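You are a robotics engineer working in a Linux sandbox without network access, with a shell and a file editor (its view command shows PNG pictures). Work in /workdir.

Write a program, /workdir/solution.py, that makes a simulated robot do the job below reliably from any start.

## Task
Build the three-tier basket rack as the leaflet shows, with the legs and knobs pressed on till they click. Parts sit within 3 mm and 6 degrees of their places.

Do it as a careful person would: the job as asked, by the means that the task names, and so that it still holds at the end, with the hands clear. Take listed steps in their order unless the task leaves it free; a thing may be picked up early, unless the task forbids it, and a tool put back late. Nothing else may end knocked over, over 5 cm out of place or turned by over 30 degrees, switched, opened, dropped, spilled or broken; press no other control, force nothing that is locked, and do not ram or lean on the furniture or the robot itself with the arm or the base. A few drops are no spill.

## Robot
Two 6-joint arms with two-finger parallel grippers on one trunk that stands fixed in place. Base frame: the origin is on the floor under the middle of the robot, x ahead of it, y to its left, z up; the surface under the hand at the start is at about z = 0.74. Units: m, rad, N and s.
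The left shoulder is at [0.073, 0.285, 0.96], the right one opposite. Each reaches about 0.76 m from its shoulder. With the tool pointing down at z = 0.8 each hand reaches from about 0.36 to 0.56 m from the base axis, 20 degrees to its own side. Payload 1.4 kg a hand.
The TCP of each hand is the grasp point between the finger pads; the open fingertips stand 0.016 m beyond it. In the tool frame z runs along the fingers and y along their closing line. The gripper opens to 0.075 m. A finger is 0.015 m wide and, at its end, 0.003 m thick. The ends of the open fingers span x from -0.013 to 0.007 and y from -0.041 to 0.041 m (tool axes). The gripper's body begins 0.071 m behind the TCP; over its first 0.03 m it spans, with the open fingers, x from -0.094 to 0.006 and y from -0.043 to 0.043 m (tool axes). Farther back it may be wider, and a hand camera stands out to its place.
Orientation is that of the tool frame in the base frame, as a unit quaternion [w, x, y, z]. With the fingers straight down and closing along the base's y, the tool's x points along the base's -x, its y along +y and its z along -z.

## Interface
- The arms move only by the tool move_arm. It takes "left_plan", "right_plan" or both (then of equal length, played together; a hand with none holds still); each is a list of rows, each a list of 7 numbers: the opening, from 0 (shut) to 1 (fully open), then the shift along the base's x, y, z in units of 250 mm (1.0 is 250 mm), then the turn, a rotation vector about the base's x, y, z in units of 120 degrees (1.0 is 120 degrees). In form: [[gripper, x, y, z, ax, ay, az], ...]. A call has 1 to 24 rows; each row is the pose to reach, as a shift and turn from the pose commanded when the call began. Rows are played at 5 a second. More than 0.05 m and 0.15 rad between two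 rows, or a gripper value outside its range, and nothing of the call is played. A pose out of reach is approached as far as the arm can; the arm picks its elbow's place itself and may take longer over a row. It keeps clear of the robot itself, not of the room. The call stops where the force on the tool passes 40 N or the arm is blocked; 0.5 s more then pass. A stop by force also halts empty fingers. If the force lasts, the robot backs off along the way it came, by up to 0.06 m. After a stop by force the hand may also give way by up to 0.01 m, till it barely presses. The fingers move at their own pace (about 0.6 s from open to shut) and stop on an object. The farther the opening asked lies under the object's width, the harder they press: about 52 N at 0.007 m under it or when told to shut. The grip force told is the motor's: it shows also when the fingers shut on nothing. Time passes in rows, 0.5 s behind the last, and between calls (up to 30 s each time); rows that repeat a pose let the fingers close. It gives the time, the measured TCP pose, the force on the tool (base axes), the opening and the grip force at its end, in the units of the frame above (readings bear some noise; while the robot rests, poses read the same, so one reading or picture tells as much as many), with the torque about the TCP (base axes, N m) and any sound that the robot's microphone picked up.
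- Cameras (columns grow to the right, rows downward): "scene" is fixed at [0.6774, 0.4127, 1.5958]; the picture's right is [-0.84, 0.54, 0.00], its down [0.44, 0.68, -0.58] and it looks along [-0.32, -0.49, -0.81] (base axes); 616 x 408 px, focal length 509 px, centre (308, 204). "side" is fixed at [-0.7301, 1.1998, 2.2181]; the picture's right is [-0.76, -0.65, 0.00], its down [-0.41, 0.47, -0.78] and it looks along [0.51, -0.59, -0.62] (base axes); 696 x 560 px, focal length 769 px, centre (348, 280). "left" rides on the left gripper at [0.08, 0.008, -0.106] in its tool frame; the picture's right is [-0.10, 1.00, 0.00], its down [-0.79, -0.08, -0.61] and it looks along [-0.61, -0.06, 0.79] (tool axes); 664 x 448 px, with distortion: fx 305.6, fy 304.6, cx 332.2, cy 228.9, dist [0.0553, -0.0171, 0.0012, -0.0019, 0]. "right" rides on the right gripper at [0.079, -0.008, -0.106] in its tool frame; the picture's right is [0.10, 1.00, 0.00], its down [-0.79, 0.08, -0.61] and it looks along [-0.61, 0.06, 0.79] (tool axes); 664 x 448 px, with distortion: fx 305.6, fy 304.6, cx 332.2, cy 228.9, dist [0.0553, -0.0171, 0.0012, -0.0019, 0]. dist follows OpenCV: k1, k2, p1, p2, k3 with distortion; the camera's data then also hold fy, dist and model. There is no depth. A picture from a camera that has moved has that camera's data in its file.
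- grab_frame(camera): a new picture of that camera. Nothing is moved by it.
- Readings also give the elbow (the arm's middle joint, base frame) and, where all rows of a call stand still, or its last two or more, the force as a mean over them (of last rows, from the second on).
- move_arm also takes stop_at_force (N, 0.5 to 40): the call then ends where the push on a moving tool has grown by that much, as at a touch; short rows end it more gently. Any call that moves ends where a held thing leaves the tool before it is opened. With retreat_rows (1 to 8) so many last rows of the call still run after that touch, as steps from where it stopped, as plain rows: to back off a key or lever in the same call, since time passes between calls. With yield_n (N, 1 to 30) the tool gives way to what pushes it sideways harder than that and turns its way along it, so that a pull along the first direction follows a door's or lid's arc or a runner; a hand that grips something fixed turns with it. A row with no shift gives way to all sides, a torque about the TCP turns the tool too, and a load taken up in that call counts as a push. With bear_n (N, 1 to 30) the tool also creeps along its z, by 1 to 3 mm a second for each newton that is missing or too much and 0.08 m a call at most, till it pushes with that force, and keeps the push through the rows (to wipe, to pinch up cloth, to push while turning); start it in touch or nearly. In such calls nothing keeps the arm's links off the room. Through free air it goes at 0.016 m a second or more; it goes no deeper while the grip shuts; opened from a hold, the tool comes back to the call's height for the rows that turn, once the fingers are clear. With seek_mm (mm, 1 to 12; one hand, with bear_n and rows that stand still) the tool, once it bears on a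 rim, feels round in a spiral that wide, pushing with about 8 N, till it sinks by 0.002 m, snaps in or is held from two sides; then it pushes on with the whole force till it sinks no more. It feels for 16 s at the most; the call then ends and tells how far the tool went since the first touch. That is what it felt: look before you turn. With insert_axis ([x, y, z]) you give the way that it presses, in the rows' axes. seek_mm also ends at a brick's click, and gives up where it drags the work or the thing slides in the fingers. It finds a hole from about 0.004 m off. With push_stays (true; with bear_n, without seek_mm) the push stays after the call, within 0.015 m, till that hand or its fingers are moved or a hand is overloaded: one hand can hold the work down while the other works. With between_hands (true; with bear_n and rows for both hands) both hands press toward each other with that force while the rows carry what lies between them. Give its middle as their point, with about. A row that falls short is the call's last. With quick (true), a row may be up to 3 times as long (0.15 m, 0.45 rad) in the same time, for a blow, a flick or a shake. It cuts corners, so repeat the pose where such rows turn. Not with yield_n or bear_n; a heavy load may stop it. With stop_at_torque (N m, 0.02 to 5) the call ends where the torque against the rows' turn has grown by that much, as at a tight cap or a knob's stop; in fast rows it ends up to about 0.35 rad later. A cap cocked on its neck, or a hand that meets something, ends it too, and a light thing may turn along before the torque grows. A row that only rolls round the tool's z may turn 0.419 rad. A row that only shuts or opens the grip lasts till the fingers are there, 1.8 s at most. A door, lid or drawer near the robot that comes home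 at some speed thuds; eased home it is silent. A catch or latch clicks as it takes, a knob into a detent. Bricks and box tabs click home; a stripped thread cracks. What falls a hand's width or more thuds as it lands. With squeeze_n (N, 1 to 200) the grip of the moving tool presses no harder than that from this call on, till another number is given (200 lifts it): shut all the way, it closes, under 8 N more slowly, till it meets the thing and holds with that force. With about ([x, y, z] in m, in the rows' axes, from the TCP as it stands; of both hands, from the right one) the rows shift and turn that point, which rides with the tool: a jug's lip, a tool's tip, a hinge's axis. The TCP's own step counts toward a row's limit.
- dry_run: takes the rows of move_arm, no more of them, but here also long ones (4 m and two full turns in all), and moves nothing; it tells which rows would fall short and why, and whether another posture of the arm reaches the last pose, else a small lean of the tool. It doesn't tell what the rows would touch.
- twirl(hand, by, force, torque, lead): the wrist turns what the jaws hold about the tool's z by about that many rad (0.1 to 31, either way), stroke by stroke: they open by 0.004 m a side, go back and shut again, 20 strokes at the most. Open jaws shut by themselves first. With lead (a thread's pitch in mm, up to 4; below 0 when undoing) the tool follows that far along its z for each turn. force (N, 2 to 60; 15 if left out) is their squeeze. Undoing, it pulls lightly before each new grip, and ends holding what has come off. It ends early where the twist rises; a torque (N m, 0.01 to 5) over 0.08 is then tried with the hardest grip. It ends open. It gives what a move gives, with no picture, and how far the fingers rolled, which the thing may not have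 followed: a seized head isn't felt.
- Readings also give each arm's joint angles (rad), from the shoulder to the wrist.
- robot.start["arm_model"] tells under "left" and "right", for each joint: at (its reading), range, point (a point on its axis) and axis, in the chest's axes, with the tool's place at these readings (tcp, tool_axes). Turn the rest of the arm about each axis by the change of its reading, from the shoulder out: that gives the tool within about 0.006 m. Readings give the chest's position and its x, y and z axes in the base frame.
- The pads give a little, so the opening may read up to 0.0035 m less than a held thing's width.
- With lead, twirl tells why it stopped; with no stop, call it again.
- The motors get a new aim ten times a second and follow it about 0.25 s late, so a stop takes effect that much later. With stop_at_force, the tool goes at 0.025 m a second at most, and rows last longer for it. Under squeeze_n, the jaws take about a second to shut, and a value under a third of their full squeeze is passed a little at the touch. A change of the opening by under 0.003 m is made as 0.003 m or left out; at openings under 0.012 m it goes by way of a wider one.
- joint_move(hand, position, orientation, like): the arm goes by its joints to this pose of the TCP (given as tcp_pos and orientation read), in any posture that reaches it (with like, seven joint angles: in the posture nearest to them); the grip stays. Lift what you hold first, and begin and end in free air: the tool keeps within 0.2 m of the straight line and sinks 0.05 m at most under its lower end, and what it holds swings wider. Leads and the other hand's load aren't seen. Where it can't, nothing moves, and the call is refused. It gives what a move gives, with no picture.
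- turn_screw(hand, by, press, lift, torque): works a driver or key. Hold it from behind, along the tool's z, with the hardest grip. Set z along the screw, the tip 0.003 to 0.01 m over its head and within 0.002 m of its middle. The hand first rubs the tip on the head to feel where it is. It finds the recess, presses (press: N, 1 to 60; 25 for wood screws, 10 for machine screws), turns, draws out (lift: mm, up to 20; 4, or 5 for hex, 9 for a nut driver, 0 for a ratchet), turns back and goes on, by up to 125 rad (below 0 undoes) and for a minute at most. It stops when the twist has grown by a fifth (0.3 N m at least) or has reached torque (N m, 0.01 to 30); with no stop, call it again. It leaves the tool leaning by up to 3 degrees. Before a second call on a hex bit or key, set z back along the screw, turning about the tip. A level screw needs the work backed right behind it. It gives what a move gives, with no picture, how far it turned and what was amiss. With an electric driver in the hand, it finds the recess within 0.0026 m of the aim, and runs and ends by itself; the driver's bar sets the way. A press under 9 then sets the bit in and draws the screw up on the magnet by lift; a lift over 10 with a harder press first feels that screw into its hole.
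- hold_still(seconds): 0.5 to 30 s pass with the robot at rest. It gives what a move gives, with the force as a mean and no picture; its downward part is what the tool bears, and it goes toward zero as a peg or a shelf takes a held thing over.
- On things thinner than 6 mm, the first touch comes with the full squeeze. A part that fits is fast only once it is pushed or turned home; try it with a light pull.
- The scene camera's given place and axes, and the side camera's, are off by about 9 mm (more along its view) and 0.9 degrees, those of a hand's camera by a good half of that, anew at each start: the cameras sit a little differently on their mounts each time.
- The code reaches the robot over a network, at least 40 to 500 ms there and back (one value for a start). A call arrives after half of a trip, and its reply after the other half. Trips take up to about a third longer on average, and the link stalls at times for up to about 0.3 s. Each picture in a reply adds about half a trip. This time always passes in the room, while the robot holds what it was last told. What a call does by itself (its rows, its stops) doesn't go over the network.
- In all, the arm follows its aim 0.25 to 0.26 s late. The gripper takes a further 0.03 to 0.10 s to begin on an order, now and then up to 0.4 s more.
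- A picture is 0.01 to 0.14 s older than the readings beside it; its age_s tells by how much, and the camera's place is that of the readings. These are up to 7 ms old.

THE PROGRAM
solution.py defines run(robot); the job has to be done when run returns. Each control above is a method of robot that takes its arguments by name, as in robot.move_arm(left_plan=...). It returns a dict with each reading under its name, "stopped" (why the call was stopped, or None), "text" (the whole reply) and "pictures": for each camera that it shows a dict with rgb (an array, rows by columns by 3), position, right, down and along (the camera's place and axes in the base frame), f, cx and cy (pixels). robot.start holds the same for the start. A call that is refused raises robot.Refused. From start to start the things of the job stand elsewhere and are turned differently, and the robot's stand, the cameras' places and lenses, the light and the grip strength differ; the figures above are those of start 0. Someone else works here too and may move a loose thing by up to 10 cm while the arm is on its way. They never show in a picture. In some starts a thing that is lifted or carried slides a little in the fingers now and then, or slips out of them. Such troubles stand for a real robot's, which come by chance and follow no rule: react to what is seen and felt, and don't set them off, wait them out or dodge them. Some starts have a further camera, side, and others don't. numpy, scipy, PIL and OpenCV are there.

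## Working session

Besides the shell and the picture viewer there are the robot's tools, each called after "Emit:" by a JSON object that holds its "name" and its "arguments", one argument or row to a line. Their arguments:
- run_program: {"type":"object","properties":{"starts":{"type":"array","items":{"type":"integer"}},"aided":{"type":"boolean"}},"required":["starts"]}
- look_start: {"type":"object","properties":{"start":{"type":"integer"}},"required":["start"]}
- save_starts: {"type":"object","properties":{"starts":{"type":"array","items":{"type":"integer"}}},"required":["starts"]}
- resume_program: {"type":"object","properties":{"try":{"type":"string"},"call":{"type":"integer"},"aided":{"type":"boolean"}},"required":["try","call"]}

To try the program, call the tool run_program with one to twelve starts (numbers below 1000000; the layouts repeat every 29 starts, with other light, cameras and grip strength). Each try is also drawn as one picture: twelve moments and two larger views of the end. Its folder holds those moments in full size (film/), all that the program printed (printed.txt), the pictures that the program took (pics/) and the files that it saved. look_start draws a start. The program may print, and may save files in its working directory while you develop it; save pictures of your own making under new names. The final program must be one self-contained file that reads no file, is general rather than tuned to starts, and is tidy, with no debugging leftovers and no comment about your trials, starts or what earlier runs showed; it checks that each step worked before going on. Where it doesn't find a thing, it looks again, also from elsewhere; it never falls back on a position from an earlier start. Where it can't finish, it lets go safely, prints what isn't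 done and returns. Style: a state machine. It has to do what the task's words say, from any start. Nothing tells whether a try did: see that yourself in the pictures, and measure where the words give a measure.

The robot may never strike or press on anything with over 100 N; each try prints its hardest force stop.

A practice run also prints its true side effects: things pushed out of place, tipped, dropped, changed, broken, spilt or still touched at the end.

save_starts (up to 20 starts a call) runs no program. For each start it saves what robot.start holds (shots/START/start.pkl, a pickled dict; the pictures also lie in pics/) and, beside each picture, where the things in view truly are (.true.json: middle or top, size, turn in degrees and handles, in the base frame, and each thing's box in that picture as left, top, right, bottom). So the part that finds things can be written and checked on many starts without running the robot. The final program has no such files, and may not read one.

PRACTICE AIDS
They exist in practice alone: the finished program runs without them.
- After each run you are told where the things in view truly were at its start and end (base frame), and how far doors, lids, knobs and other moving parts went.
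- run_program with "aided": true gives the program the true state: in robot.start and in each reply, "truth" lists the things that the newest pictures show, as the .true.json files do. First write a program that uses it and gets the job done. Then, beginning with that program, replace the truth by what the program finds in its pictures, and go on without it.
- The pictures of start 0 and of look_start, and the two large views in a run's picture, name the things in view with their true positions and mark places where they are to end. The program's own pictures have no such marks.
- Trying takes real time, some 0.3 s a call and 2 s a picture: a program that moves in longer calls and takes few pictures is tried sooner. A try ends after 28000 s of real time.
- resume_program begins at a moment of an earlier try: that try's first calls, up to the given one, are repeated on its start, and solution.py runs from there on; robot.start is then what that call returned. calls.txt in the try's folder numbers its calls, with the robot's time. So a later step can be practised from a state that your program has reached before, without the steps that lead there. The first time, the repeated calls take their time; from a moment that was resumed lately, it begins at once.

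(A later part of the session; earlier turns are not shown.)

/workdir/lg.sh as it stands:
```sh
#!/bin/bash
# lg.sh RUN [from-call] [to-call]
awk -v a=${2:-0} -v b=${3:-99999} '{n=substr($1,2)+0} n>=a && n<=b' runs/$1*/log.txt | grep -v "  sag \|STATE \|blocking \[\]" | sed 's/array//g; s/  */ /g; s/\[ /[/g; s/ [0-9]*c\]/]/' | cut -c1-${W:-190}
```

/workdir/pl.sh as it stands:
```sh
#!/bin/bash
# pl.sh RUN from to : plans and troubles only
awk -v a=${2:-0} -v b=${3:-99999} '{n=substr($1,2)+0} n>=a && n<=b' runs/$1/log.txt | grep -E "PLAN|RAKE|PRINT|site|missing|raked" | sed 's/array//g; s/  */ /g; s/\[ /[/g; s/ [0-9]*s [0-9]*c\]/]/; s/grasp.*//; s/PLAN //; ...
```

Emit:
{"name": "run_program", "arguments": {
  "starts": [92,95,98,99,101,103,104,105,106,107,111,112]
}}

```text
start 92: the program ran to its end; ended at 438 s after 194 calls; force stops 0; side effects: none; picture: runs/029_start92/film.png
truly, at the start (base frame, m): rack basket middle [0.518, -0.16, 0.767], turned -87.0 degrees; basket divider middle [0.361, -0.437, 0.771], turned -82.0 degrees; rack basket middle [0.611, 0.179, 0.767], turned -92.0 degrees; basket divider middle [0.397, -0.432, 0.771], turned -82.0 degrees; rack basket middle [0.612, -0.483, 0.767], turned 175.0 degrees; basket divider middle [0.432, -0.427, 0.771], turned -82.0 degrees; cutlery cup middle [0.385, -0.251, 0.762], turned -43.0 degrees; cutlery cup middle [0.669, -0.212, 0.762], turned -135.0 degrees; rack leg middle [0.43, 0.146, 0.75], turned 172.0 degrees; rack leg middle [0.41, -0.005, 0.75], turned -160.0 degrees; rack leg middle [0.346, -0.159, 0.75], turned 44.0 degrees; rack leg middle [0.459, 0.253, 0.75], turned 128.0 degrees; rack leg middle [0.353, 0.203, 0.75], turned -6.0 degrees; rack leg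 middle [0.657, -0.061, 0.75], turned 10.0 degrees; rack leg middle [0.365, 0.309, 0.75], turned -16.0 degrees; rack leg middle [0.465, 0.072, 0.75], turned -17.0 degrees
truly, at the end (base frame, m): rack basket middle [0.416, 0.017, 0.767], turned -100.0 degrees; basket divider middle [0.415, 0.017, 0.769], turned -10.0 degrees; rack basket middle [0.611, 0.179, 0.767], turned -92.0 degrees; basket divider middle [0.397, -0.432, 0.771], turned -82.0 degrees; rack basket middle [0.612, -0.483, 0.767], turned 175.0 degrees; basket divider middle [0.432, -0.427, 0.771], turned -82.0 degrees; cutlery cup middle [0.385, -0.251, 0.762], turned -43.0 degrees; cutlery cup middle [0.669, -0.212, 0.762], turned -135.0 degrees; rack leg middle [0.459, 0.173, 0.75], turned -99.0 degrees; rack leg middle [0.459, -0.082, 0.818], turned -168.0 degrees; rack leg middle [0.347, -0.16, 0.75], turned -46.0 degrees; rack leg middle [0.459, 0.253, 0.75], turned 128.0 degrees; rack leg middle [0.357, -0.11, 0.75], turned -124.0 degrees; rack leg middle [0.498, -0.206, 0.75], turned -36.0 degrees; rack leg middle [0.49, 0.095, 0.818], turned 150.0 degrees; rack leg middle [0.453, 0.344, 0.75], turned -148.0 degrees
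the leg has slid in the fingers
Not done: white leg, white leg, yellow basket, white divider, white leg, white leg, white leg, white leg, red basket, white divider, black knob, black knob, black knob, black knob, blue cup, blue cup
calls 194 sim 437.8 cpu 65 real 717

start 95: the program ran to its end; ended at 1694 s after 610 calls; force stops 0; side effects: none; picture: runs/029_start95/film.png
truly, at the start (base frame, m): rack basket middle [0.519, -0.078, 0.767], turned 89.0 degrees; basket divider middle [0.391, -0.469, 0.771], turned -100.0 degrees; rack basket middle [0.636, 0.155, 0.767], turned -85.0 degrees; basket divider middle [0.426, -0.475, 0.771], turned -100.0 degrees; rack basket middle [0.731, -0.453, 0.767], turned 88.0 degrees; basket divider middle [0.462, -0.482, 0.771], turned -100.0 degrees; cutlery cup middle [0.679, -0.125, 0.762], turned -6.0 degrees; cutlery cup middle [0.389, -0.156, 0.762], turned -90.0 degrees; rack leg middle [0.435, 0.294, 0.75], turned -137.0 degrees; rack leg middle [0.473, 0.15, 0.75], turned 77.0 degrees; rack leg middle [0.366, -0.004, 0.75], turned -170.0 degrees; rack leg middle [0.467, -0.316, 0.75], turned -74.0 degrees; rack leg middle [0.695, 0.014, 0.75], turned -143.0 degrees; rack leg middle [0.367, 0.108, 0.75], turned 52.0 degrees; rack leg middle [0.408, -0.083, 0.75], turned -103.0 degrees; rack leg middle [0.495, 0.226, 0.75], turned 179.0 degrees
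truly, at the end (base frame, m): rack basket middle [0.457, -0.01, 0.767], turned 89.0 degrees; basket divider middle [0.458, -0.01, 0.769], turned -1.0 degrees; rack basket middle [0.457, -0.01, 0.869], turned -91.0 degrees; basket divider middle [0.458, -0.009, 0.871], turned -1.0 degrees; rack basket middle [0.682, -0.437, 0.767], turned 87.0 degrees; basket divider middle [0.461, -0.481, 0.771], turned -100.0 degrees; cutlery cup middle [0.542, -0.398, 0.762], turned -52.0 degrees; cutlery cup middle [0.389, -0.156, 0.762], turned -90.0 degrees; rack leg middle [0.515, -0.101, 0.92], turned 113.0 degrees; rack leg middle [0.516, -0.101, 0.818], turned 129.0 degrees; rack leg middle [0.396, -0.099, 0.818], turned 163.0 degrees; rack leg middle [0.518, 0.079, 0.92], turned -121.0 degrees; rack leg middle [0.581, -0.014, 0.75], turned 174.0 degrees; rack leg middle [0.518, 0.079, 0.818], turned 149.0 degrees; rack leg middle [0.398, 0.081, 0.818], turned -141.0 degrees; rack leg middle [0.395, -0.099, 0.92], turned 115.0 degrees
the leg can't be made out where it was
there is no room to grip the leg that way
there is no way to bring a white leg to its place
there is no way to bring a white leg to its place
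there is no way to bring a white leg to its place
there is no way to bring a white leg to its place
there is no way to bring a white leg to its place
no white leg can be found
there is no way to bring a white leg to its place
no white leg can be found
there is no way to bring a white leg to its place
no white leg can be found
there is no way to bring a white leg to its place
no white leg can be found
there is no way to bring a white leg to its place
there is no way to bring a white leg to its place
there is no way to bring a white leg to its place
Not done: white leg, red basket, white divider, black knob, black knob, black knob, black knob, blue cup, blue cup
calls 610 sim 1693.6 cpu 261 real 2528

start 98: the program ran to its end; ended at 1588 s after 671 calls; force stops 0; side effects: none; picture: runs/029_start98/film.png
truly, at the start (base frame, m): rack basket middle [0.664, -0.159, 0.767], turned 7.0 degrees; basket divider middle [0.432, -0.435, 0.771], turned -99.0 degrees; rack basket middle [0.665, 0.178, 0.767], turned -93.0 degrees; basket divider middle [0.468, -0.441, 0.771], turned -99.0 degrees; rack basket middle [0.66, -0.409, 0.767], turned -106.0 degrees; basket divider middle [0.503, -0.447, 0.771], turned -99.0 degrees; cutlery cup middle [0.445, -0.018, 0.762], turned 91.0 degrees; cutlery cup middle [0.515, 0.102, 0.762], turned -39.0 degrees; rack leg middle [0.383, 0.072, 0.75], turned -34.0 degrees; rack leg middle [0.418, 0.163, 0.75], turned 152.0 degrees; rack leg middle [0.536, -0.028, 0.75], turned -163.0 degrees; rack leg middle [0.47, -0.145, 0.75], turned -24.0 degrees; rack leg middle [0.695, 0.016, 0.75], turned 149.0 degrees; rack leg middle [0.375, 0.226, 0.75], turned -167.0 degrees; rack leg middle [0.521, 0.184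, 0.75], turned 22.0 degrees; rack leg middle [0.505, -0.214, 0.75], turned 34.0 degrees
truly, at the end (base frame, m): rack basket middle [0.415, -0.007, 0.767], turned 89.0 degrees; basket divider middle [0.415, -0.007, 0.769], turned -1.0 degrees; rack basket middle [0.415, -0.007, 0.869], turned -91.0 degrees; basket divider middle [0.416, -0.007, 0.871], turned -1.0 degrees; rack basket middle [0.415, -0.007, 0.971], turned -91.0 degrees; basket divider middle [0.416, -0.007, 0.973], turned -1.0 degrees; cutlery cup middle [0.413, -0.116, 0.966], turned -1.0 degrees; cutlery cup middle [0.418, 0.103, 0.966], turned 179.0 degrees; rack leg middle [0.473, -0.098, 0.818], turned -138.0 degrees; rack leg middle [0.353, -0.096, 0.92], turned 97.0 degrees; rack leg middle [0.357, 0.084, 0.818], turned -117.0 degrees; rack leg middle [0.477, 0.082, 0.818], turned -110.0 degrees; rack leg middle [0.357, 0.084, 0.92], turned 13.0 degrees; rack leg middle [0.353, -0.096, 0.818], turned -49.0 degrees; rack leg middle [0.473, -0.098, 0.92], turned -91.0 degrees; rack leg middle [0.477, 0.081, 0.92], turned -109.0 degrees
the leg has slid in the fingers
there is no room to grip the basket that way
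the left hand can't make out the leg
The rack is built.
calls 671 sim 1587.9 cpu 169 real 2745

start 99: the program ran to its end; ended at 1472 s after 628 calls; force stops 1, the hardest at 40 N; side effects: none; picture: runs/029_start99/film.png
truly, at the start (base frame, m): rack basket middle [0.516, -0.242, 0.767], turned 3.0 degrees; basket divider middle [0.314, -0.46, 0.771], turned -90.0 degrees; rack basket middle [0.523, 0.096, 0.767], turned -101.0 degrees; basket divider middle [0.35, -0.46, 0.771], turned -90.0 degrees; rack basket middle [0.549, -0.47, 0.767], turned -3.0 degrees; basket divider middle [0.386, -0.46, 0.771], turned -90.0 degrees; cutlery cup middle [0.363, 0.038, 0.762], turned 112.0 degrees; cutlery cup middle [0.338, -0.197, 0.762], turned 162.0 degrees; rack leg middle [0.259, -0.106, 0.75], turned -109.0 degrees; rack leg middle [0.495, 0.306, 0.75], turned 73.0 degrees; rack leg middle [0.586, -0.089, 0.75], turned -126.0 degrees; rack leg middle [0.347, -0.096, 0.75], turned -42.0 degrees; rack leg middle [0.327, -0.035, 0.75], turned -164.0 degrees; rack leg middle [0.364, 0.286, 0.75], turned -136.0 degrees; rack leg middle [0.351, 0.188, 0.75], turned -150.0 degrees; rack leg middle [0.423, 0.266, 0.75], turned 86.0 degrees
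truly, at the end (base frame, m): rack basket middle [0.436, -0.107, 0.767], turned 80.0 degrees; basket divider middle [0.436, -0.107, 0.769], turned -10.0 degrees; rack basket middle [0.436, -0.107, 0.869], turned -100.0 degrees; basket divider middle [0.436, -0.107, 0.871], turned -10.0 degrees; rack basket middle [0.436, -0.108, 0.971], turned 80.0 degrees; basket divider middle [0.437, -0.108, 0.973], turned -10.0 degrees; cutlery cup middle [0.457, 0.0, 0.966], turned 170.0 degrees; cutlery cup middle [0.416, -0.215, 0.966], turned -10.0 degrees; rack leg middle [0.393, -0.008, 0.92], turned -137.0 degrees; rack leg middle [0.393, -0.008, 0.818], turned 138.0 degrees; rack leg middle [0.511, -0.029, 0.818], turned -33.0 degrees; rack leg middle [0.511, -0.029, 0.92], turned 155.0 degrees; rack leg middle [0.479, -0.206, 0.818], turned 95.0 degrees; rack leg middle [0.361, -0.185, 0.92], turned 120.0 degrees; rack leg middle [0.479, -0.206, 0.92], turned 120.0 degrees; rack leg middle [0.361, -0.185, 0.818], turned 120.0 degrees
the left arm was stopped: stopped in row 1 (left hand): the force on the tool passed its limit at 40 N (the readings are from after the stop); the commanded pose is now the measured one
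the leg has slid in the fingers
the leg has slid in the fingers
The rack is built.
calls 628 sim 1471.8 cpu 184 real 2677

start 101: the program ran to its end; ended at 1685 s after 675 calls; force stops 0; side effects: none; picture: runs/029_start101/film.png
truly, at the start (base frame, m): rack basket middle [0.56, -0.2, 0.767], turned -90.0 degrees; basket divider middle [0.409, -0.544, 0.771], turned -87.0 degrees; rack basket middle [0.619, 0.193, 0.767], turned -95.0 degrees; basket divider middle [0.445, -0.542, 0.771], turned -87.0 degrees; rack basket middle [0.706, -0.472, 0.767], turned -91.0 degrees; basket divider middle [0.481, -0.54, 0.771], turned -87.0 degrees; cutlery cup middle [0.619, -0.017, 0.762], turned -174.0 degrees; cutlery cup middle [0.4, -0.343, 0.762], turned 92.0 degrees; rack leg middle [0.427, 0.106, 0.75], turned 0.0 degrees; rack leg middle [0.421, -0.046, 0.75], turned 19.0 degrees; rack leg middle [0.374, 0.044, 0.75], turned 92.0 degrees; rack leg middle [0.523, 0.041, 0.75], turned 32.0 degrees; rack leg middle [0.421, -0.188, 0.75], turned 2.0 degrees; rack leg middle [0.497, 0.234, 0.75], turned -86.0 degrees; rack leg middle [0.441, 0.034, 0.75], turned 18.0 degrees; rack leg middle [0.708, -0.213, 0.75], turned 37.0 degrees
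truly, at the end (base frame, m): rack basket middle [0.419, -0.047, 0.767], turned -88.0 degrees; basket divider middle [0.42, -0.047, 0.769], turned 2.0 degrees; rack basket middle [0.419, -0.048, 0.869], turned -88.0 degrees; basket divider middle [0.419, -0.048, 0.871], turned 2.0 degrees; rack basket middle [0.42, -0.048, 0.971], turned -88.0 degrees; basket divider middle [0.42, -0.048, 0.973], turned 2.0 degrees; cutlery cup middle [0.412, 0.061, 0.966], turned -178.0 degrees; cutlery cup middle [0.423, -0.157, 0.966], turned 2.0 degrees; rack leg middle [0.476, 0.045, 0.818], turned 152.0 degrees; rack leg middle [0.483, -0.136, 0.92], turned 92.0 degrees; rack leg middle [0.483, -0.135, 0.818], turned 149.0 degrees; rack leg middle [0.363, -0.14, 0.92], turned -180.0 degrees; rack leg middle [0.476, 0.044, 0.92], turned -116.0 degrees; rack leg middle [0.363, -0.14, 0.818], turned 133.0 degrees; rack leg middle [0.356, 0.04, 0.818], turned -148.0 degrees; rack leg middle [0.356, 0.04, 0.92], turned -95.0 degrees
there is no room to grip the leg that way
there is no room to grip the leg that way
the fingers didn't get the leg
the fingers didn't get the leg
the fingers didn't get the leg
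the fingers didn't get the leg
the red basket isn't where it was
the red basket isn't where it was
The rack is built.
calls 675 sim 1684.8 cpu 175 real 3153

start 103: the program ran to its end; ended at 1482 s after 652 calls; force stops 2, the hardest at 40 N; side effects: none; picture: runs/029_start103/film.png
truly, at the start (base frame, m): rack basket middle [0.506, -0.058, 0.767], turned -173.0 degrees; basket divider middle [0.38, -0.446, 0.771], turned -116.0 degrees; rack basket middle [0.679, 0.209, 0.767], turned 76.0 degrees; basket divider middle [0.413, -0.462, 0.771], turned -116.0 degrees; rack basket middle [0.598, -0.449, 0.767], turned -93.0 degrees; basket divider middle [0.445, -0.477, 0.771], turned -116.0 degrees; cutlery cup middle [0.436, -0.235, 0.762], turned 136.0 degrees; cutlery cup middle [0.675, -0.01, 0.762], turned -131.0 degrees; rack leg middle [0.332, -0.007, 0.75], turned -11.0 degrees; rack leg middle [0.355, 0.106, 0.75], turned -113.0 degrees; rack leg middle [0.462, 0.168, 0.75], turned -2.0 degrees; rack leg middle [0.469, 0.302, 0.75], turned -164.0 degrees; rack leg middle [0.488, 0.064, 0.75], turned 63.0 degrees; rack leg middle [0.378, 0.245, 0.75], turned 112.0 degrees; rack leg middle [0.351, 0.398, 0.75], turned 97.0 degrees; rack leg middle [0.566, 0.055, 0.75], turned -7.0 degrees
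truly, at the end (base frame, m): rack basket middle [0.478, -0.006, 0.767], turned -90.0 degrees; basket divider middle [0.479, -0.006, 0.769], turned -180.0 degrees; rack basket middle [0.477, -0.006, 0.869], turned 90.0 degrees; basket divider middle [0.477, -0.006, 0.973], turned -180.0 degrees; rack basket middle [0.477, -0.006, 0.971], turned -90.0 degrees; basket divider middle [0.478, -0.006, 0.871], turned -180.0 degrees; cutlery cup middle [0.477, 0.103, 0.966], turned -180.0 degrees; cutlery cup middle [0.477, -0.115, 0.966], turned 0.0 degrees; rack leg middle [0.537, 0.084, 0.92], turned -31.0 degrees; rack leg middle [0.538, 0.084, 0.818], turned 149.0 degrees; rack leg middle [0.418, -0.096, 0.92], turned 121.0 degrees; rack leg middle [0.538, -0.096, 0.92], turned 122.0 degrees; rack leg middle [0.418, 0.084, 0.818], turned 142.0 degrees; rack leg middle [0.418, -0.096, 0.818], turned 139.0 degrees; rack leg middle [0.538, -0.096, 0.818], turned 139.0 degrees; rack leg middle [0.417, 0.084, 0.92], turned -74.0 degrees
the cup can't be made out where it was
the cup has slid in the fingers
there is no room to grip the knob that way
the knob can't be made out where it was
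the leg has slid in the fingers
the fingers didn't get the leg
there is no room to grip the leg that way
there is no room to grip the cup that way
The rack is built.
calls 652 sim 1481.9 cpu 184 real 2669

start 104: the program ran to its end; ended at 1423 s after 627 calls; force stops 0; side effects: none; picture: runs/029_start104/film.png
truly, at the start (base frame, m): rack basket middle [0.661, -0.063, 0.767], turned 92.0 degrees; basket divider middle [0.44, -0.342, 0.771], turned -103.0 degrees; rack basket middle [0.685, 0.174, 0.767], turned -178.0 degrees; basket divider middle [0.475, -0.35, 0.771], turned -103.0 degrees; rack basket middle [0.752, -0.393, 0.767], turned -129.0 degrees; basket divider middle [0.51, -0.359, 0.771], turned -103.0 degrees; cutlery cup middle [0.53, 0.155, 0.762], turned -58.0 degrees; cutlery cup middle [0.512, -0.217, 0.762], turned 173.0 degrees; rack leg middle [0.464, 0.421, 0.75], turned 114.0 degrees; rack leg middle [0.577, 0.308, 0.75], turned 27.0 degrees; rack leg middle [0.4, 0.177, 0.75], turned 75.0 degrees; rack leg middle [0.482, 0.28, 0.75], turned 135.0 degrees; rack leg middle [0.46, -0.035, 0.75], turned 159.0 degrees; rack leg middle [0.441, 0.353, 0.75], turned -178.0 degrees; rack leg middle [0.656, 0.357, 0.75], turned -91.0 degrees; rack leg middle [0.482, -0.127, 0.75], turned -52.0 degrees
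truly, at the end (base frame, m): rack basket middle [0.473, -0.024, 0.767], turned 88.0 degrees; basket divider middle [0.474, -0.024, 0.769], turned 178.0 degrees; rack basket middle [0.473, -0.024, 0.869], turned 88.0 degrees; basket divider middle [0.473, -0.024, 0.871], turned 178.0 degrees; rack basket middle [0.473, -0.024, 0.971], turned -92.0 degrees; basket divider middle [0.473, -0.024, 0.973], turned 178.0 degrees; cutlery cup middle [0.475, 0.085, 0.966], turned 178.0 degrees; cutlery cup middle [0.47, -0.133, 0.966], turned -2.0 degrees; rack leg middle [0.536, 0.064, 0.818], turned 149.0 degrees; rack leg middle [0.53, -0.116, 0.818], turned 95.0 degrees; rack leg middle [0.41, -0.112, 0.92], turned 28.0 degrees; rack leg middle [0.536, 0.064, 0.92], turned 128.0 degrees; rack leg middle [0.53, -0.116, 0.92], turned -173.0 degrees; rack leg middle [0.41, -0.111, 0.818], turned 117.0 degrees; rack leg middle [0.416, 0.068, 0.92], turned -30.0 degrees; rack leg middle [0.416, 0.068, 0.818], turned -121.0 degrees
there is no room to grip the leg that way
there is no room to grip the leg that way
The rack is built.
calls 627 sim 1422.7 cpu 150 real 2514

start 105: the program ran to its end; ended at 1557 s after 654 calls; force stops 0; side effects: none; picture: runs/029_start105/film.png
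truly, at the start (base frame, m): rack basket middle [0.51, -0.1, 0.767], turned -90.0 degrees; basket divider middle [0.35, -0.392, 0.771], turned -104.0 degrees; rack basket middle [0.627, 0.252, 0.767], turned -64.0 degrees; basket divider middle [0.385, -0.401, 0.771], turned -104.0 degrees; rack basket middle [0.596, -0.426, 0.767], turned -103.0 degrees; basket divider middle [0.42, -0.409, 0.771], turned -104.0 degrees; cutlery cup middle [0.398, -0.008, 0.762], turned 81.0 degrees; cutlery cup middle [0.393, -0.205, 0.762], turned -88.0 degrees; rack leg middle [0.337, -0.033, 0.75], turned -97.0 degrees; rack leg middle [0.368, 0.266, 0.75], turned -30.0 degrees; rack leg middle [0.451, 0.096, 0.75], turned 175.0 degrees; rack leg middle [0.554, 0.04, 0.75], turned 7.0 degrees; rack leg middle [0.373, 0.17, 0.75], turned -138.0 degrees; rack leg middle [0.677, 0.043, 0.75], turned 173.0 degrees; rack leg middle [0.657, -0.101, 0.75], turned -17.0 degrees; rack leg middle [0.677, -0.029, 0.75], turned -23.0 degrees
truly, at the end (base frame, m): rack basket middle [0.477, -0.006, 0.767], turned -91.0 degrees; basket divider middle [0.478, -0.006, 0.769], turned -1.0 degrees; rack basket middle [0.477, -0.006, 0.869], turned -90.0 degrees; basket divider middle [0.478, -0.006, 0.871], turned 0.0 degrees; rack basket middle [0.477, -0.006, 0.971], turned -90.0 degrees; basket divider middle [0.477, -0.006, 0.973], turned 0.0 degrees; cutlery cup middle [0.478, 0.103, 0.966], turned 180.0 degrees; cutlery cup middle [0.477, -0.115, 0.966], turned 0.0 degrees; rack leg middle [0.418, 0.084, 0.92], turned 140.0 degrees; rack leg middle [0.537, -0.097, 0.92], turned 110.0 degrees; rack leg middle [0.536, -0.097, 0.818], turned -165.0 degrees; rack leg middle [0.538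, 0.083, 0.92], turned 142.0 degrees; rack leg middle [0.538, 0.083, 0.818], turned 84.0 degrees; rack leg middle [0.417, -0.096, 0.92], turned 43.0 degrees; rack leg middle [0.416, -0.095, 0.818], turned 169.0 degrees; rack leg middle [0.418, 0.085, 0.818], turned -165.0 degrees
the leg has slid in the fingers
there is no room to grip the leg that way
the leg can't be made out where it was
The rack is built.
calls 654 sim 1556.5 cpu 202 real 2791

start 106: the program ran to its end; ended at 1310 s after 548 calls; force stops 0; side effects: none; picture: runs/029_start106/film.png
truly, at the start (base frame, m): rack basket middle [0.423, 0.06, 0.767], turned 92.0 degrees; basket divider middle [0.358, -0.289, 0.771], turned -95.0 degrees; rack basket middle [0.601, 0.344, 0.767], turned 2.0 degrees; basket divider middle [0.394, -0.292, 0.771], turned -95.0 degrees; rack basket middle [0.598, -0.237, 0.767], turned 99.0 degrees; basket divider middle [0.43, -0.295, 0.771], turned -95.0 degrees; cutlery cup middle [0.276, -0.1, 0.762], turned -136.0 degrees; cutlery cup middle [0.583, -0.049, 0.762], turned -158.0 degrees; rack leg middle [0.438, 0.192, 0.75], turned 34.0 degrees; rack leg middle [0.583, 0.174, 0.75], turned 70.0 degrees; rack leg middle [0.365, 0.425, 0.75], turned -4.0 degrees; rack leg middle [0.349, -0.088, 0.75], turned 143.0 degrees; rack leg middle [0.388, 0.362, 0.75], turned 1.0 degrees; rack leg middle [0.487, 0.207, 0.75], turned 170.0 degrees; rack leg middle [0.603, 0.012, 0.75], turned 6.0 degrees; rack leg middle [0.545, 0.077, 0.75], turned -112.0 degrees
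truly, at the end (base frame, m): rack basket middle [0.441, 0.03, 0.767], turned 89.0 degrees; basket divider middle [0.441, 0.03, 0.769], turned 179.0 degrees; rack basket middle [0.441, 0.03, 0.869], turned -91.0 degrees; basket divider middle [0.442, 0.03, 0.973], turned 179.0 degrees; rack basket middle [0.441, 0.03, 0.971], turned 89.0 degrees; basket divider middle [0.441, 0.03, 0.871], turned 179.0 degrees; cutlery cup middle [0.438, -0.079, 0.966], turned -1.0 degrees; cutlery cup middle [0.444, 0.139, 0.966], turned 179.0 degrees; rack leg middle [0.383, 0.121, 0.92], turned 83.0 degrees; rack leg middle [0.502, 0.119, 0.818], turned 141.0 degrees; rack leg middle [0.382, 0.121, 0.818], turned 110.0 degrees; rack leg middle [0.38, -0.059, 0.818], turned 129.0 degrees; rack leg middle [0.503, 0.119, 0.92], turned 159.0 degrees; rack leg middle [0.5, -0.061, 0.92], turned 117.0 degrees; rack leg middle [0.38, -0.059, 0.92], turned -174.0 degrees; rack leg middle [0.5, -0.061, 0.818], turned 108.0 degrees
there is no room to grip the leg that way
there is no room to grip the leg that way
The rack is built.
calls 548 sim 1309.5 cpu 140 real 2387

start 107: the program ran to its end; ended at 1938 s after 807 calls; force stops 0; side effects: none; picture: runs/029_start107/film.png
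truly, at the start (base frame, m): rack basket middle [0.51, 0.0, 0.767], turned -90.0 degrees; basket divider middle [0.391, -0.25, 0.771], turned -113.0 degrees; rack basket middle [0.601, 0.239, 0.767], turned -74.0 degrees; basket divider middle [0.424, -0.264, 0.771], turned -113.0 degrees; rack basket middle [0.634, -0.287, 0.767], turned 92.0 degrees; basket divider middle [0.457, -0.278, 0.771], turned -113.0 degrees; cutlery cup middle [0.367, -0.001, 0.762], turned 15.0 degrees; cutlery cup middle [0.393, 0.153, 0.762], turned 32.0 degrees; rack leg middle [0.328, 0.304, 0.75], turned 164.0 degrees; rack leg middle [0.382, 0.495, 0.75], turned -125.0 degrees; rack leg middle [0.477, 0.437, 0.75], turned -61.0 degrees; rack leg middle [0.354, 0.241, 0.75], turned -19.0 degrees; rack leg middle [0.462, 0.175, 0.75], turned 82.0 degrees; rack leg middle [0.683, 0.06, 0.75], turned 57.0 degrees; rack leg middle [0.652, -0.022, 0.75], turned -130.0 degrees; rack leg middle [0.373, 0.379, 0.75], turned -47.0 degrees
truly, at the end (base frame, m): rack basket middle [0.432, -0.059, 0.767], turned -64.0 degrees; basket divider middle [0.432, -0.059, 0.769], turned -154.0 degrees; rack basket middle [0.431, -0.059, 0.869], turned -64.0 degrees; basket divider middle [0.432, -0.058, 0.871], turned -154.0 degrees; rack basket middle [0.431, -0.059, 0.971], turned 116.0 degrees; basket divider middle [0.431, -0.06, 0.973], turned -154.0 degrees; cutlery cup middle [0.479, -0.158, 0.966], turned 26.0 degrees; cutlery cup middle [0.383, 0.039, 0.966], turned -154.0 degrees; rack leg middle [0.338, -0.005, 0.818], turned -15.0 degrees; rack leg middle [0.418, -0.166, 0.818], turned 145.0 degrees; rack leg middle [0.525, -0.113, 0.92], turned 155.0 degrees; rack leg middle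 [0.445, 0.049, 0.92], turned 178.0 degrees; rack leg middle [0.526, -0.113, 0.818], turned 145.0 degrees; rack leg middle [0.338, -0.005, 0.92], turned 88.0 degrees; rack leg middle [0.418, -0.166, 0.92], turned -38.0 degrees; rack leg middle [0.446, 0.049, 0.818], turned 148.0 degrees
the leg can't be made out where it was
there is no room to grip the leg that way
there is no room to grip the leg that way
the leg has slid in the fingers
the leg won't go on
the leg can't be made out where it was
the basket isn't on its seat
The rack is built.
calls 807 sim 1938.3 cpu 246 real 3745

start 111: the program ran to its end; ended at 1560 s after 689 calls; force stops 0; side effects: none; picture: runs/029_start111/film.png
truly, at the start (base frame, m): rack basket middle [0.607, -0.115, 0.767], turned 162.0 degrees; basket divider middle [0.452, -0.298, 0.771], turned -91.0 degrees; rack basket middle [0.635, 0.23, 0.767], turned 79.0 degrees; basket divider middle [0.488, -0.299, 0.771], turned -91.0 degrees; rack basket middle [0.751, -0.337, 0.767], turned -14.0 degrees; basket divider middle [0.524, -0.3, 0.771], turned -91.0 degrees; cutlery cup middle [0.432, 0.264, 0.762], turned 65.0 degrees; cutlery cup middle [0.405, -0.155, 0.762], turned -170.0 degrees; rack leg middle [0.373, 0.16, 0.75], turned -46.0 degrees; rack leg middle [0.44, 0.106, 0.75], turned 176.0 degrees; rack leg middle [0.518, 0.05, 0.75], turned 1.0 degrees; rack leg middle [0.72, 0.425, 0.75], turned 128.0 degrees; rack leg middle [0.348, 0.286, 0.75], turned 144.0 degrees; rack leg middle [0.35, 0.076, 0.75], turned -120.0 degrees; rack leg middle [0.533, 0.413, 0.75], turned -120.0 degrees; rack leg middle [0.706, 0.074, 0.75], turned 149.0 degrees
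truly, at the end (base frame, m): rack basket middle [0.452, -0.033, 0.767], turned 88.0 degrees; basket divider middle [0.453, -0.033, 0.769], turned 178.0 degrees; rack basket middle [0.452, -0.033, 0.869], turned 88.0 degrees; basket divider middle [0.452, -0.033, 0.871], turned 178.0 degrees; rack basket middle [0.452, -0.034, 0.971], turned 88.0 degrees; basket divider middle [0.453, -0.034, 0.973], turned 179.0 degrees; cutlery cup middle [0.456, 0.075, 0.966], turned 178.0 degrees; cutlery cup middle [0.449, -0.143, 0.966], turned -2.0 degrees; rack leg middle [0.39, -0.121, 0.818], turned 122.0 degrees; rack leg middle [0.51, -0.125, 0.818], turned 105.0 degrees; rack leg middle [0.515, 0.055, 0.92], turned -17.0 degrees; rack leg middle [0.395, 0.058, 0.92], turned 129.0 degrees; rack leg middle [0.395, 0.059, 0.818], turned 135.0 degrees; rack leg middle [0.515, 0.055, 0.818], turned 146.0 degrees; rack leg middle [0.51, -0.125, 0.92], turned 111.0 degrees; rack leg middle [0.39, -0.122, 0.92], turned -165.0 degrees
the leg has slid in the fingers
the leg can't be made out where it was
The rack is built.
calls 689 sim 1560.1 cpu 174 real 2679

start 112: the program ran to its end; ended at 1457 s after 619 calls; force stops 0; side effects: none; picture: runs/029_start112/film.png
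truly, at the start (base frame, m): rack basket middle [0.571, -0.061, 0.767], turned -88.0 degrees; basket divider middle [0.342, -0.333, 0.771], turned -95.0 degrees; rack basket middle [0.575, 0.245, 0.767], turned -90.0 degrees; basket divider middle [0.377, -0.336, 0.771], turned -95.0 degrees; rack basket middle [0.61, -0.374, 0.767], turned -86.0 degrees; basket divider middle [0.413, -0.34, 0.771], turned -95.0 degrees; cutlery cup middle [0.384, 0.112, 0.762], turned -22.0 degrees; cutlery cup middle [0.438, -0.038, 0.762], turned 175.0 degrees; rack leg middle [0.473, 0.142, 0.75], turned -50.0 degrees; rack leg middle [0.37, 0.196, 0.75], turned 110.0 degrees; rack leg middle [0.352, 0.341, 0.75], turned 147.0 degrees; rack leg middle [0.445, 0.255, 0.75], turned -97.0 degrees; rack leg middle [0.555, 0.398, 0.75], turned 170.0 degrees; rack leg middle [0.479, 0.079, 0.75], turned 49.0 degrees; rack leg middle [0.67, 0.089, 0.75], turned 9.0 degrees; rack leg middle [0.519, 0.1, 0.75], turned 71.0 degrees
truly, at the end (base frame, m): rack basket middle [0.442, -0.12, 0.767], turned -98.0 degrees; basket divider middle [0.443, -0.12, 0.769], turned 172.0 degrees; rack basket middle [0.442, -0.12, 0.869], turned -98.0 degrees; basket divider middle [0.442, -0.121, 0.973], turned 172.0 degrees; rack basket middle [0.442, -0.121, 0.971], turned -98.0 degrees; basket divider middle [0.443, -0.121, 0.871], turned 172.0 degrees; cutlery cup middle [0.429, -0.229, 0.966], turned -8.0 degrees; cutlery cup middle [0.455, -0.012, 0.966], turned 172.0 degrees; rack leg middle [0.49, -0.217, 0.92], turned 100.0 degrees; rack leg middle [0.49, -0.217, 0.818], turned 120.0 degrees; rack leg middle [0.514, -0.039, 0.92], turned -57.0 degrees; rack leg middle [0.371, -0.201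, 0.818], turned 124.0 degrees; rack leg middle [0.371, -0.201, 0.92], turned 135.0 degrees; rack leg middle [0.394, -0.022, 0.818], turned 144.0 degrees; rack leg middle [0.395, -0.023, 0.92], turned 40.0 degrees; rack leg middle [0.513, -0.038, 0.818], turned 151.0 degrees
the right hand can't make out the leg
the leg has slid in the fingers
the right hand can't make out the leg
the red basket isn't where it was
The rack is built.
calls 619 sim 1456.7 cpu 155 real 2657
```

```bash
cd /workdir; ./pl.sh 029_start92; W=170 ./lg.sh 029_start92 150 200
```

```text
[24] site [0.42 0.01] 80.0
[24] leg l c0.6 at[418 144 760] tilt0 -> spot l c0.6 at[448 174 760] tilt0 
[37] leg l c0.6 at[451 75 760] tilt0 -> spot l c0.6 at[449 360 760] tilt0 
[49] leg r c0.6 at[398 -14 760] tilt0 -> spot r c0.6 at[486 -321 760] tilt0 
[63] green basket r c0.4 at[524 -256 772] tilt9 -> spot r c0.5 at[401 -77 772] tilt9 
[76] leg r c1.5 at[633 -69 757] tilt36 -> spot r c1.5 at[478 -232 757] tilt36 
[88] divider r c0.3 at[364 -438 784] tilt9 -> SEAT r c0.4 at[418 17 782] tilt9 
[123] leg l c0.9 at[368 308 760] tilt27 -> SEAT l c1.3 at[487 99 814] tilt63 
[144] black knob l c0.7 at[416 -109 761] tilt18 -> spot l c0.6 at[411 233 761] tilt18 
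[158] leg r c1.0 at[487 -319 760] tilt27 -> SEAT r c1.2 at[455 -91 834] tilt63 
[177] leg l c0.9 at[343 201 760] tilt27 -> SEAT l c1.3 at[339 -56 803] tilt63 
[191] PRINT the leg has slid in the fingers
[194] PRINT Not done: leg, white leg, yellow basket, white divider, white leg, white leg, white leg, white leg, red bask
[153 342s] held knob shown 0.52 score 0.94 edges 0.94 [-0.82 -0.16 0.74 0.08 1.03 0.02]
[155 345s] laid [0.87 0.27 -0.84 -0.11 -0.31 0. ]
[158 348s] focus knob shown 1.00 score 0.99 edges 0.98 [-0.42 -0.13 -0. -0. -0. -0.01] [0. 0. 0.84 0.02 -0.01 0. ]
[158 348s] PLAN white leg r c1.0 at[487. -319. 760.] tilt27 -> SEAT r c1.2 at[455. -91. 834.] tilt63 grasp [-11. 0. 52.] [0.89 0. -0.45]
[161 360s] focus leg shown 1.00 score 0.98 edges 1.00 [-3.94 -2.08 0. 0. 0. -0.4 ] [0. -0. -0.65 -0.05 -0. 0. ]
[161 360s] restance [-3.57 -2.07 0. 0. -0. -0.4 ]
[162 363s] at grasp [0.46 2.41 -1.25 0.05 -0.02 0.03]
[163 365s] closed 18.599999999999998 20.0
[167 374s] held leg shown 0.76 score 0.27 edges 0.85 [-0.96 0.41 1.27 -0.33 1. 0.16]
[167 374s] rack shown 0.31 score 0.97 edges 0.95 [([-1.07, 1.53, 0. , -0. , 0. , 0.26]), ([0.27, -0.38, -0.45, 0.04, -0.07, -0.02])]
[169 377s] held leg shown 0.76 score 0.25 edges 0.85 [-0.02 0. 0.04 -0.01 -0.07 0.01]
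[169 377s] rack shown 0.38 score 0.96 edges 0.94 [([0.71, -0.23, 0. , -0. , -0. , -0.21]), ([-0.18, 0.06, -0.03, 0.07, 0.02, 0.02])]
[169 377s] aligned [-2.64 0.17 -1.88 0.08 0.14 -0. ]
[171 380s] held leg shown 0.76 score 0.28 edges 0.89 [-0.04 -0. 0.03 0.01 0.07 -0.01]
[171 380s] rack shown 0.38 score 0.97 edges 0.95 [([-0.43, 0.51, -0. , -0. , -0. , -0.07]), ([0.11, -0.13, 0.27, 0.08, 0.06, -0. ])]
[171 380s] aligned [0.44 0.32 0.46 0.05 -0.04 -0. ]
[172 383s] down 0.0 [-0.22 -0.89 1.64 0.04 -0.04 -0. ] [0.4 -0.2 2.2]
[173 386s] nudged [0.88 -1.06 1.72 0.14 -0.27 -0. ] [-1.9 0. 0.6]
[174 386s] rack shown 0.31 score 0.90 edges 0.84 [([0.24, -1.26, 0. , -0. , 0. , -0.52]), ([-0.06, 0.32, -0.12, 0.01, -0.09, 0.01])]
[174 386s] seen [1.2 0.76 1.73 0.1 -0.41 -0. ]
[175 390s] TEXT heard: snap
[175 390s] pressed 19 1 [0.97 0.74 0.41 0.09 -0.35 -0. ]
[177 393s] PLAN white leg l c0.9 at[343. 201. 760.] tilt27 -> SEAT l c1.3 at[339. -56. 803.] tilt63 grasp [-11. 0. 21.] [0.89 0. -0.45]
[180 405s] focus leg shown 1.00 score 0.98 edges 0.99 [-0.76 1.09 0. 0. 0. -0.03] [0. 0. -0.48 0.01 -0.06 -0. ]
[180 405s] restance [-0.76 1.08 0. 0. -0. -0.03]
[181 409s] at grasp [-0.33 0.88 -0.72 0.11 -0.07 0.17]
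[182 410s] closed 19.0 20.0
[186 418s] held leg shown 0.61 score 0.50 edges 1.00 [-0.1 -0.16 0.65 0.16 -0.23 -0.13]
[186 418s] rack shown 0.39 score 0.87 edges 0.80 [([0.51, -0.24, -0. , 0. , 0. , -0.12]), ([-0.13, 0.06, 0.44, -0.06, -0.5 , 0.01])]
[188 422s] held leg shown 0.56 score 0.74 edges 0.88 [5.38 -0.01 -4.47 0.06 1.23 -0.1 ]
[188 422s] rack shown 0.41 score 0.90 edges 0.92 [([-0.29, 0.09, -0. , 0. , -0. , 0.18]), ([0.07, -0.02, 0.11, -0.05, -0.01, -0.01])]
[188 422s] aligned [-5.66 7.81 -3.35 0.8 0.97 -0. ]
[190 425s] held leg shown 0.55 score 0.67 edges 0.81 [3.91 -0.04 -3.55 0.04 1.4 -0.02]
[191 428s] PRINT the leg has slid in the fingers
[191 428s] aside leg inf
[192 432s] TEXT heard: thud
[194 438s] PRINT Not done: white leg, white leg, yellow basket, white divider, white leg, white leg, white leg, white leg, red basket, white divider, black knob, black kn
```

```bash
cd /workdir && ./pl.sh 029_start95 0 480
```

```text
[24] site [0.46 -0.02] 90.0
[24] leg r c0.6 at[412 -73 760] tilt0 -> spot r c0.9 at[379 -290 760] tilt0 
[36] blue cup r c1.3 at[658 -128 772] tilt36 -> spot r c1.1 at[526 -387 772] tilt36 
[49] RAKE basket [731 -460] r c3.9 at[669 -446 783] tilt26 roll95 pull60 beyond57
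[54] raked [10.11 -1.84 11.29 -0.63 -2.76 -0.1 ] [6.6 -2.5 -0.5]
   searches x1
[58] leg l c0.6 at[382 -5 760] tilt0 -> spot l c0.6 at[400 176 760] tilt0 
[72] green basket r c0.4 at[516 -177 772] tilt9 -> spot r c0.4 at[457 -109 772] tilt9 
[89] RAKE leg [698 7] r c5.2 at[659 14 757] tilt44 roll97 pull60 beyond32
[94] raked [-0.46 1.48 -1.24 -0.23 -0.05 0.08] [3.9 2.2 0.1]
[96] RAKE leg [716 1] l c5.7 at[728 -4 762] tilt65 roll70 pull16 beyond26
[101] PRINT the leg can't be made out where it was
   searches x1
[104] RAKE leg [718 2] r c5.9 at[718 2 763] tilt56 roll96 pull16 beyond11
[111] raked [2.3 0.72 5.92 0.4 -1.16 -0.12] [13.2 5.5 -5.5]
   searches x2
[120] RAKE leg [708 -1] r c5.2 at[718 3 763] tilt56 roll96 pull35 beyond22
[127] raked [2.71 1.84 6.64 0.46 -0.87 0.02] [5.5 3.4 -2.9]
   searches x1
[133] RAKE leg [696 -3] r c4.1 at[703 0 756] tilt50 roll96 pull60 beyond18
[141] raked [6.24 5.07 14.87 1.21 -2.58 0.07] [8.6 3.7 -3.3]
[143] RAKE leg [672 -12] r c3.8 at[688 -4 757] tilt44 roll96 pull60 beyond27
[148] raked [2.06 2.87 6.58 0.48 -1.35 0.15] [6.9 3.6 -2.6]
[150] RAKE leg [625 -17] r c3.5 at[643 -8 757] tilt32 roll85 pull60 beyond27
[155] raked [3.5 1.83 5.98 0.82 -1.46 -0.07] [6.5 2 -2.5]
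[157] leg r c2.4 at[580 -49 757] tilt36 -> spot r c2.1 at[560 -206 757] tilt36 
[160] PRINT there is no room to grip the leg that way
[160] divider r c0.3 at[390 -473 784] tilt9 -> SEAT r c0.3 at[458 -13 782] tilt9 
[187] leg l c0.9 at[379 118 760] tilt27 -> SEAT l c1.2 at[512 82 834] tilt63 
[209] leg l c0.9 at[478 162 760] tilt27 -> SEAT l c1.3 at[514 -94 834] tilt63 
[230] leg r c0.9 at[386 -297 760] tilt27 -> SEAT r c1.2 at[390 68 814] tilt63 
[251] leg l c1.0 at[413 205 760] tilt27 -> SEAT l c1.2 at[392 -96 834] tilt63 
[270] black knob r c0.6 at[352 -100 762] tilt18 -> spot r c0.6 at[387 -309 762] tilt18 
[285] yellow basket l c0.6 at[626 244 771] tilt27 -> SEAT l c0.5 at[455 80 872] tilt27 
[310] divider r c0.5 at[424 -480 783] tilt27 -> SEAT r c0.4 at[456 -14 882] tilt27 
[335] leg r c0.7 at[457 -297 760] tilt0 -> P -> SEAT l c0.3 at[517 77 933] tilt27 
[362] leg l c0.6 at[449 300 760] tilt0 -> P -> SEAT r c0.3 at[515 -107 934] tilt27 
[387] leg l c0.6 at[513 222 760] tilt0 -> P -> SEAT r c0.2 at[395 -106 934] tilt18 
[416] PRINT there is no way to bring a leg to its place
   searches x7
[432] PRINT there is no way to bring a leg to its place
   searches x6
[446] PRINT there is no way to bring a leg to its place
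   searches x8
[469] PRINT there is no way to bring a leg to its place
   searches x3
[476] PRINT there is no way to bring a leg to its place
```

```bash
cd /workdir && ./pl.sh 029_start107 | cut -c1-100; grep -n "rack shown" runs/029_start107/log.txt | awk '{ $1=$1; print }' | sed 's/array//g; s/  */ /g' | awk -F'[][,]' '{print}' | grep -E "\(\[ ?-?([3-9]|[1-9][0-9])\.|, -?([3-9]|[1-9][0-9])\.[0-9]* ?[],]" | cut -c1-170 | head -30
```

```text
[24] site [0.43 -0 ] 90.0
[24] black knob r c0.6 at[402 -64 762] tilt9 -> spot r c0.5 at[331 -209 762] tilt9 
[36] black knob r c0.7 at[598 -138 760] tilt27 -> spot r c0.7 at[487 -347 760] tilt27 
[48] yellow basket l c0.5 at[571 323 772] tilt9 -> spot l c0.5 at[472 303 772] tilt9 
[62] RAKE leg [686 64] l c3.8 at[702 58 757] tilt44 roll-66 pull60 beyond26
[67] raked [6.1 -2.67 9.9 -0.58 -1.71 0.08] [7.1 -3.3 -1.1]
   searches x1
[72] RAKE leg [657 67] r c6.5 at[620 58 765] tilt53 roll36 pull35 beyond28
[75] PRINT the leg can't be made out where it was
   searches x1
[78] site [0.43 -0 ] 90.0
[78] RAKE leg [657 67] l c4.4 at[672 61 757] tilt47 roll-66 pull35 beyond26
[83] raked [11.1 -4.29 12.09 -0.85 -2.43 -0 ] [7.2 -2.1 0.1]
[85] site [0.43 -0 ] 90.0
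[85] leg l c0.6 at[461 177 760] tilt0 -> spot l c0.6 at[424 299 760] tilt0 
[98] site [0.43 -0 ] 90.0
[98] blue cup r c0.2 at[366 -11 768] tilt0 -> spot r c0.2 at[380 -398 768] tilt0 
[112] site [0.43 -0 ] 90.0
[112] green basket r c0.4 at[507 -96 772] tilt9 -> spot r c0.4 at[427 -94 772] tilt9 
   searches x1
[129] RAKE leg [634 79] l c3.3 at[653 72 758] tilt26 roll-95 pull60 beyond26
[135] raked [6.18 -2.69 5.17 -0.58 -1.38 0.15] [6 -2.9 -0.8]
[137] leg l c1.1 at[599 114 760] tilt10 -> spot l c0.6 at[518 178 760] tilt0 
[151] RAKE leg [651 -28] r c3.6 at[677 -16 757] tilt38 roll-95 pull60 beyond37
[159] raked [8.07 1.75 11 0.87 -2.27 -0.22] [6.8 3.4 -0.3]
   searches x2
[167] leg r c1.4 at[614 -49 757] tilt36 -> spot r c1.4 at[591 -137 757] tilt36 
   searches x7
[202] divider r c0.3 at[386 -255 784] tilt9 -> SEAT r c0.3 at[427 1 782] tilt9 
[225] leg l c1.0 at[421 308 760] tilt27 -> SEAT l c1.3 at[481 -81 834] tilt63 
[247] leg l c1.0 at[357 392 760] tilt27 -> SEAT l c1.6 at[484 98 795] tilt63 
[268] leg l c0.5 at[339 299 760] tilt0 -> P -> SEAT r c0.2 at[365 86 832] tilt18 
[298] leg l c0.6 at[387 504 760] tilt9 -> P -> SEAT r c0.2 at[365 -90 832] tilt18 
[328] yellow basket l c0.5 at[475 302 772] tilt9 -> SEAT l c0.5 at[421 93 873] tilt9 
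[352] divider r c0.4 at[417 -269 784] tilt18 -> SEAT r c0.3 at[423 -3 883] tilt18 
[379] blue cup l c0.9 at[407 159 774] tilt18 -> spot l c0.9 at[397 344 774] tilt18 
[392] leg l c1.2 at[459 460 759] tilt36 -> SEAT l c1.0 at[476 -84 937] tilt54 
[394] PRINT there is no room to grip the leg that way
[394] leg l c0.9 at[349 238 760] tilt27 -> SEAT l c1.2 at[474 95 915] tilt63 
[415] leg l c1.0 at[484 418 760] tilt27 -> SEAT l c1.3 at[480 -85 935] tilt63 
[436] leg l c0.7 at[549 177 760] tilt9 -> P -> SEAT r c0.3 at[361 86 933] tilt27 
[463] leg r c1.1 at[606 -123 758] tilt27 -> SEAT r c3.3 at[355 -84 919] tilt63 
[466] PRINT there is no room to grip the leg that way
[466] leg r c1.9 at[594 -135 758] tilt27 -> P -> SEAT l c0.3 at[360 -87 934] tilt27 
[500] PRINT the leg has slid in the fingers
[500] leg l c0.0 at[368 -95 957] tilt30 -> SEAT l c1.3 at[359 -85 933] tilt43 
[577] PRINT the leg won't go on
[577] leg l c0.0 at[431 -187 951] tilt49 -> spot l c0.6 at[364 146 788] tilt47 
[585] PRINT the leg can't be made out where it was
   searches x2
[592] leg l c0.8 at[370 118 759] tilt18 -> P -> SEAT r c0.2 at[424 -178 933] tilt18 
[618] red basket r c0.6 at[630 -382 771] tilt27 -> SEAT r c0.6 at[472 -147 974] tilt27 
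[641] PRINT the basket isn't on its seat
[641] red basket r c0.6 at[387 21 979] tilt27 -> SEAT r c0.7 at[388 22 975] tilt27 
[661] divider r c0.5 at[451 -283 783] tilt27 -> SEAT r c0.4 at[426 -60 985] tilt27 
[688] black knob r c0.9 at[483 -344 759] tilt36 -> SEAT r c0.8 at[516 -116 1004] tilt36 
[706] black knob l c0.7 at[314 -129 760] tilt27 -> SEAT l c0.7 at[437 51 1006] tilt27 
[724] black knob r c0.7 at[471 -403 760] tilt27 -> SEAT r c0.7 at[408 -168 1005] tilt27 
[742] black knob r c0.8 at[332 -212 760] tilt27 -> SEAT r c0.7 at[332 -11 1005] tilt27 
[765] blue cup r c0.5 at[372 -408 767] tilt27 -> SEAT r c0.5 at[481 -178 971] tilt27 
[785] blue cup l c0.7 at[413 326 768] tilt18 -> SEAT l c1.6 at[368 54 972] tilt18 
[807] PRINT The rack is built.
300:[286 759s 136c] rack shown 0.42 score 0.78 edges 0.63 [([-2.9 , 3.03, 0. , -0. , -0. , -0.38]), ([ 0.73, -0.76, -1.51, 0.04, 0.04, 0.02])]
366:[341 885s 149c] rack shown 0.14 score 0.87 edges 0.78 [([ 3.08, -2.95, 0. , 0. , -0. , -0.17]), ([-0.77, 0.74, -0.34, 0.1 , 0.11, -0.01])]
507:[455 1143s 174c] rack shown 0.39 score 0.88 edges 0.79 [([-3.22, 3.07, 0. , -0. , -0. , -0.48]), ([ 0.8 , -0.77, -1.8 , 0.01, -0.01, 0.03]), ([-0.09, -0.09, 0.2 , -0.
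561:[497 1247s 184c] rack shown 0.33 score 0.90 edges 0.85 [([-0.04, 3.19, -0. , -0. , -0. , -1.21]), ([ 0.01, -0.8 , 0.06, -0.05, 0.03, -0. ]), ([-0.09, -0. , -0.01, 0.0
590:[515 1286s 186c] rack shown 0.29 score 0.92 edges 0.91 [([ 0.3 , -3.35, 0. , 0. , 0. , 3.83]), ([-0.07, 0.84, -0.69, 0.05, 0.03, -0.05]), ([ 0.09, -0. , 0.08, -0.01, 
612:[530 1316s 187c] rack shown 0.27 score 0.92 edges 0.92 [([ 1.12, -3.02, 0. , -0. , 0. , 3. ]), ([-0.28, 0.76, -0.04, 0.14, -0.04, -0.03]), ([ 0.09, 0.01, 0. , -0.08, 
618:[534 1323s 188c] rack shown 0.27 score 0.92 edges 0.91 [([ 0.31, -3.88, -0. , 0. , 0. , 1.64]), ([-0.08, 0.97, 0.37, 0.12, -0.12, -0.01]), ([ 0.11, -0.02, -0.04, -0.1
622:[536 1327s 188c] rack shown 0.26 score 0.92 edges 0.91 [([ 1.94, -5.73, 0. , 0. , 0. , 2.74]), ([-0.49, 1.43, -0.1 , 0.18, -0.02, 0.01]), ([ 0.17, 0.01, 0.01, -0.08, 
626:[538 1331s 189c] rack shown 0.24 score 0.90 edges 0.87 [([ 0.71, -6.38, 0. , 0. , 0. , 2.86]), ([-0.18, 1.6 , -0.37, 0.17, 0.01, -0.02]), ([ 0.17, -0.04, 0.04, -0.03,
634:[545 1349s 189c] rack shown 0.22 score 0.89 edges 0.86 [([ 0.62, -3.82, 0. , 0. , 0. , 3.08]), ([-0.15, 0.96, -0.13, 0.13, 0.01, -0.04]), ([ 0.1 , -0.03, 0.01, -0.03,
640:[549 1355s 190c] rack shown 0.22 score 0.89 edges 0.86 [([ 0.29, -6.3 , -0. , 0. , 0. , 2.2 ]), ([-0.07, 1.57, 0.2 , 0.19, -0.08, -0.02]), ([ 0.16, -0.07, -0.02, -0.1
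644:[551 1359s 190c] rack shown 0.22 score 0.85 edges 0.80 [([ 1.62, -4.41, 0. , 0. , 0. , 0.32]), ([-0.4 , 1.1 , -1.32, -0. , 0.02, 0.03]), ([ 0.13, -0.01, 0.15, -0.03, 
656:[560 1381s 191c] rack shown 0.21 score 0.81 edges 0.68 [([ 3.15, -5.42, -0. , 0. , -0. , 0.81]), ([ 0.05, 0.03, 0.09, -0.05, 0.05, -0.02]), ([ 0. , -0.01, -0.01, 0.07
662:[564 1388s 192c] rack shown 0.20 score 0.82 edges 0.70 [([ 5.67, -2.18, -0. , 0. , -0. , -0.93]), ([ 0.01, 0.02, 0.51, -0.03, 0. , -0.01]), ([ 0. , -0. , -0.06, 0.04,
713:[610 1503s 203c] rack shown 0.59 score 0.84 edges 0.75 [([-4.48, 5.96, -0. , -0. , 0. , -2.04]), ([ 1.12, -1.49, 0.41, 0.53, -0.32, -0.06]), ([-0.2 , -0.04, -0.05, -0
```

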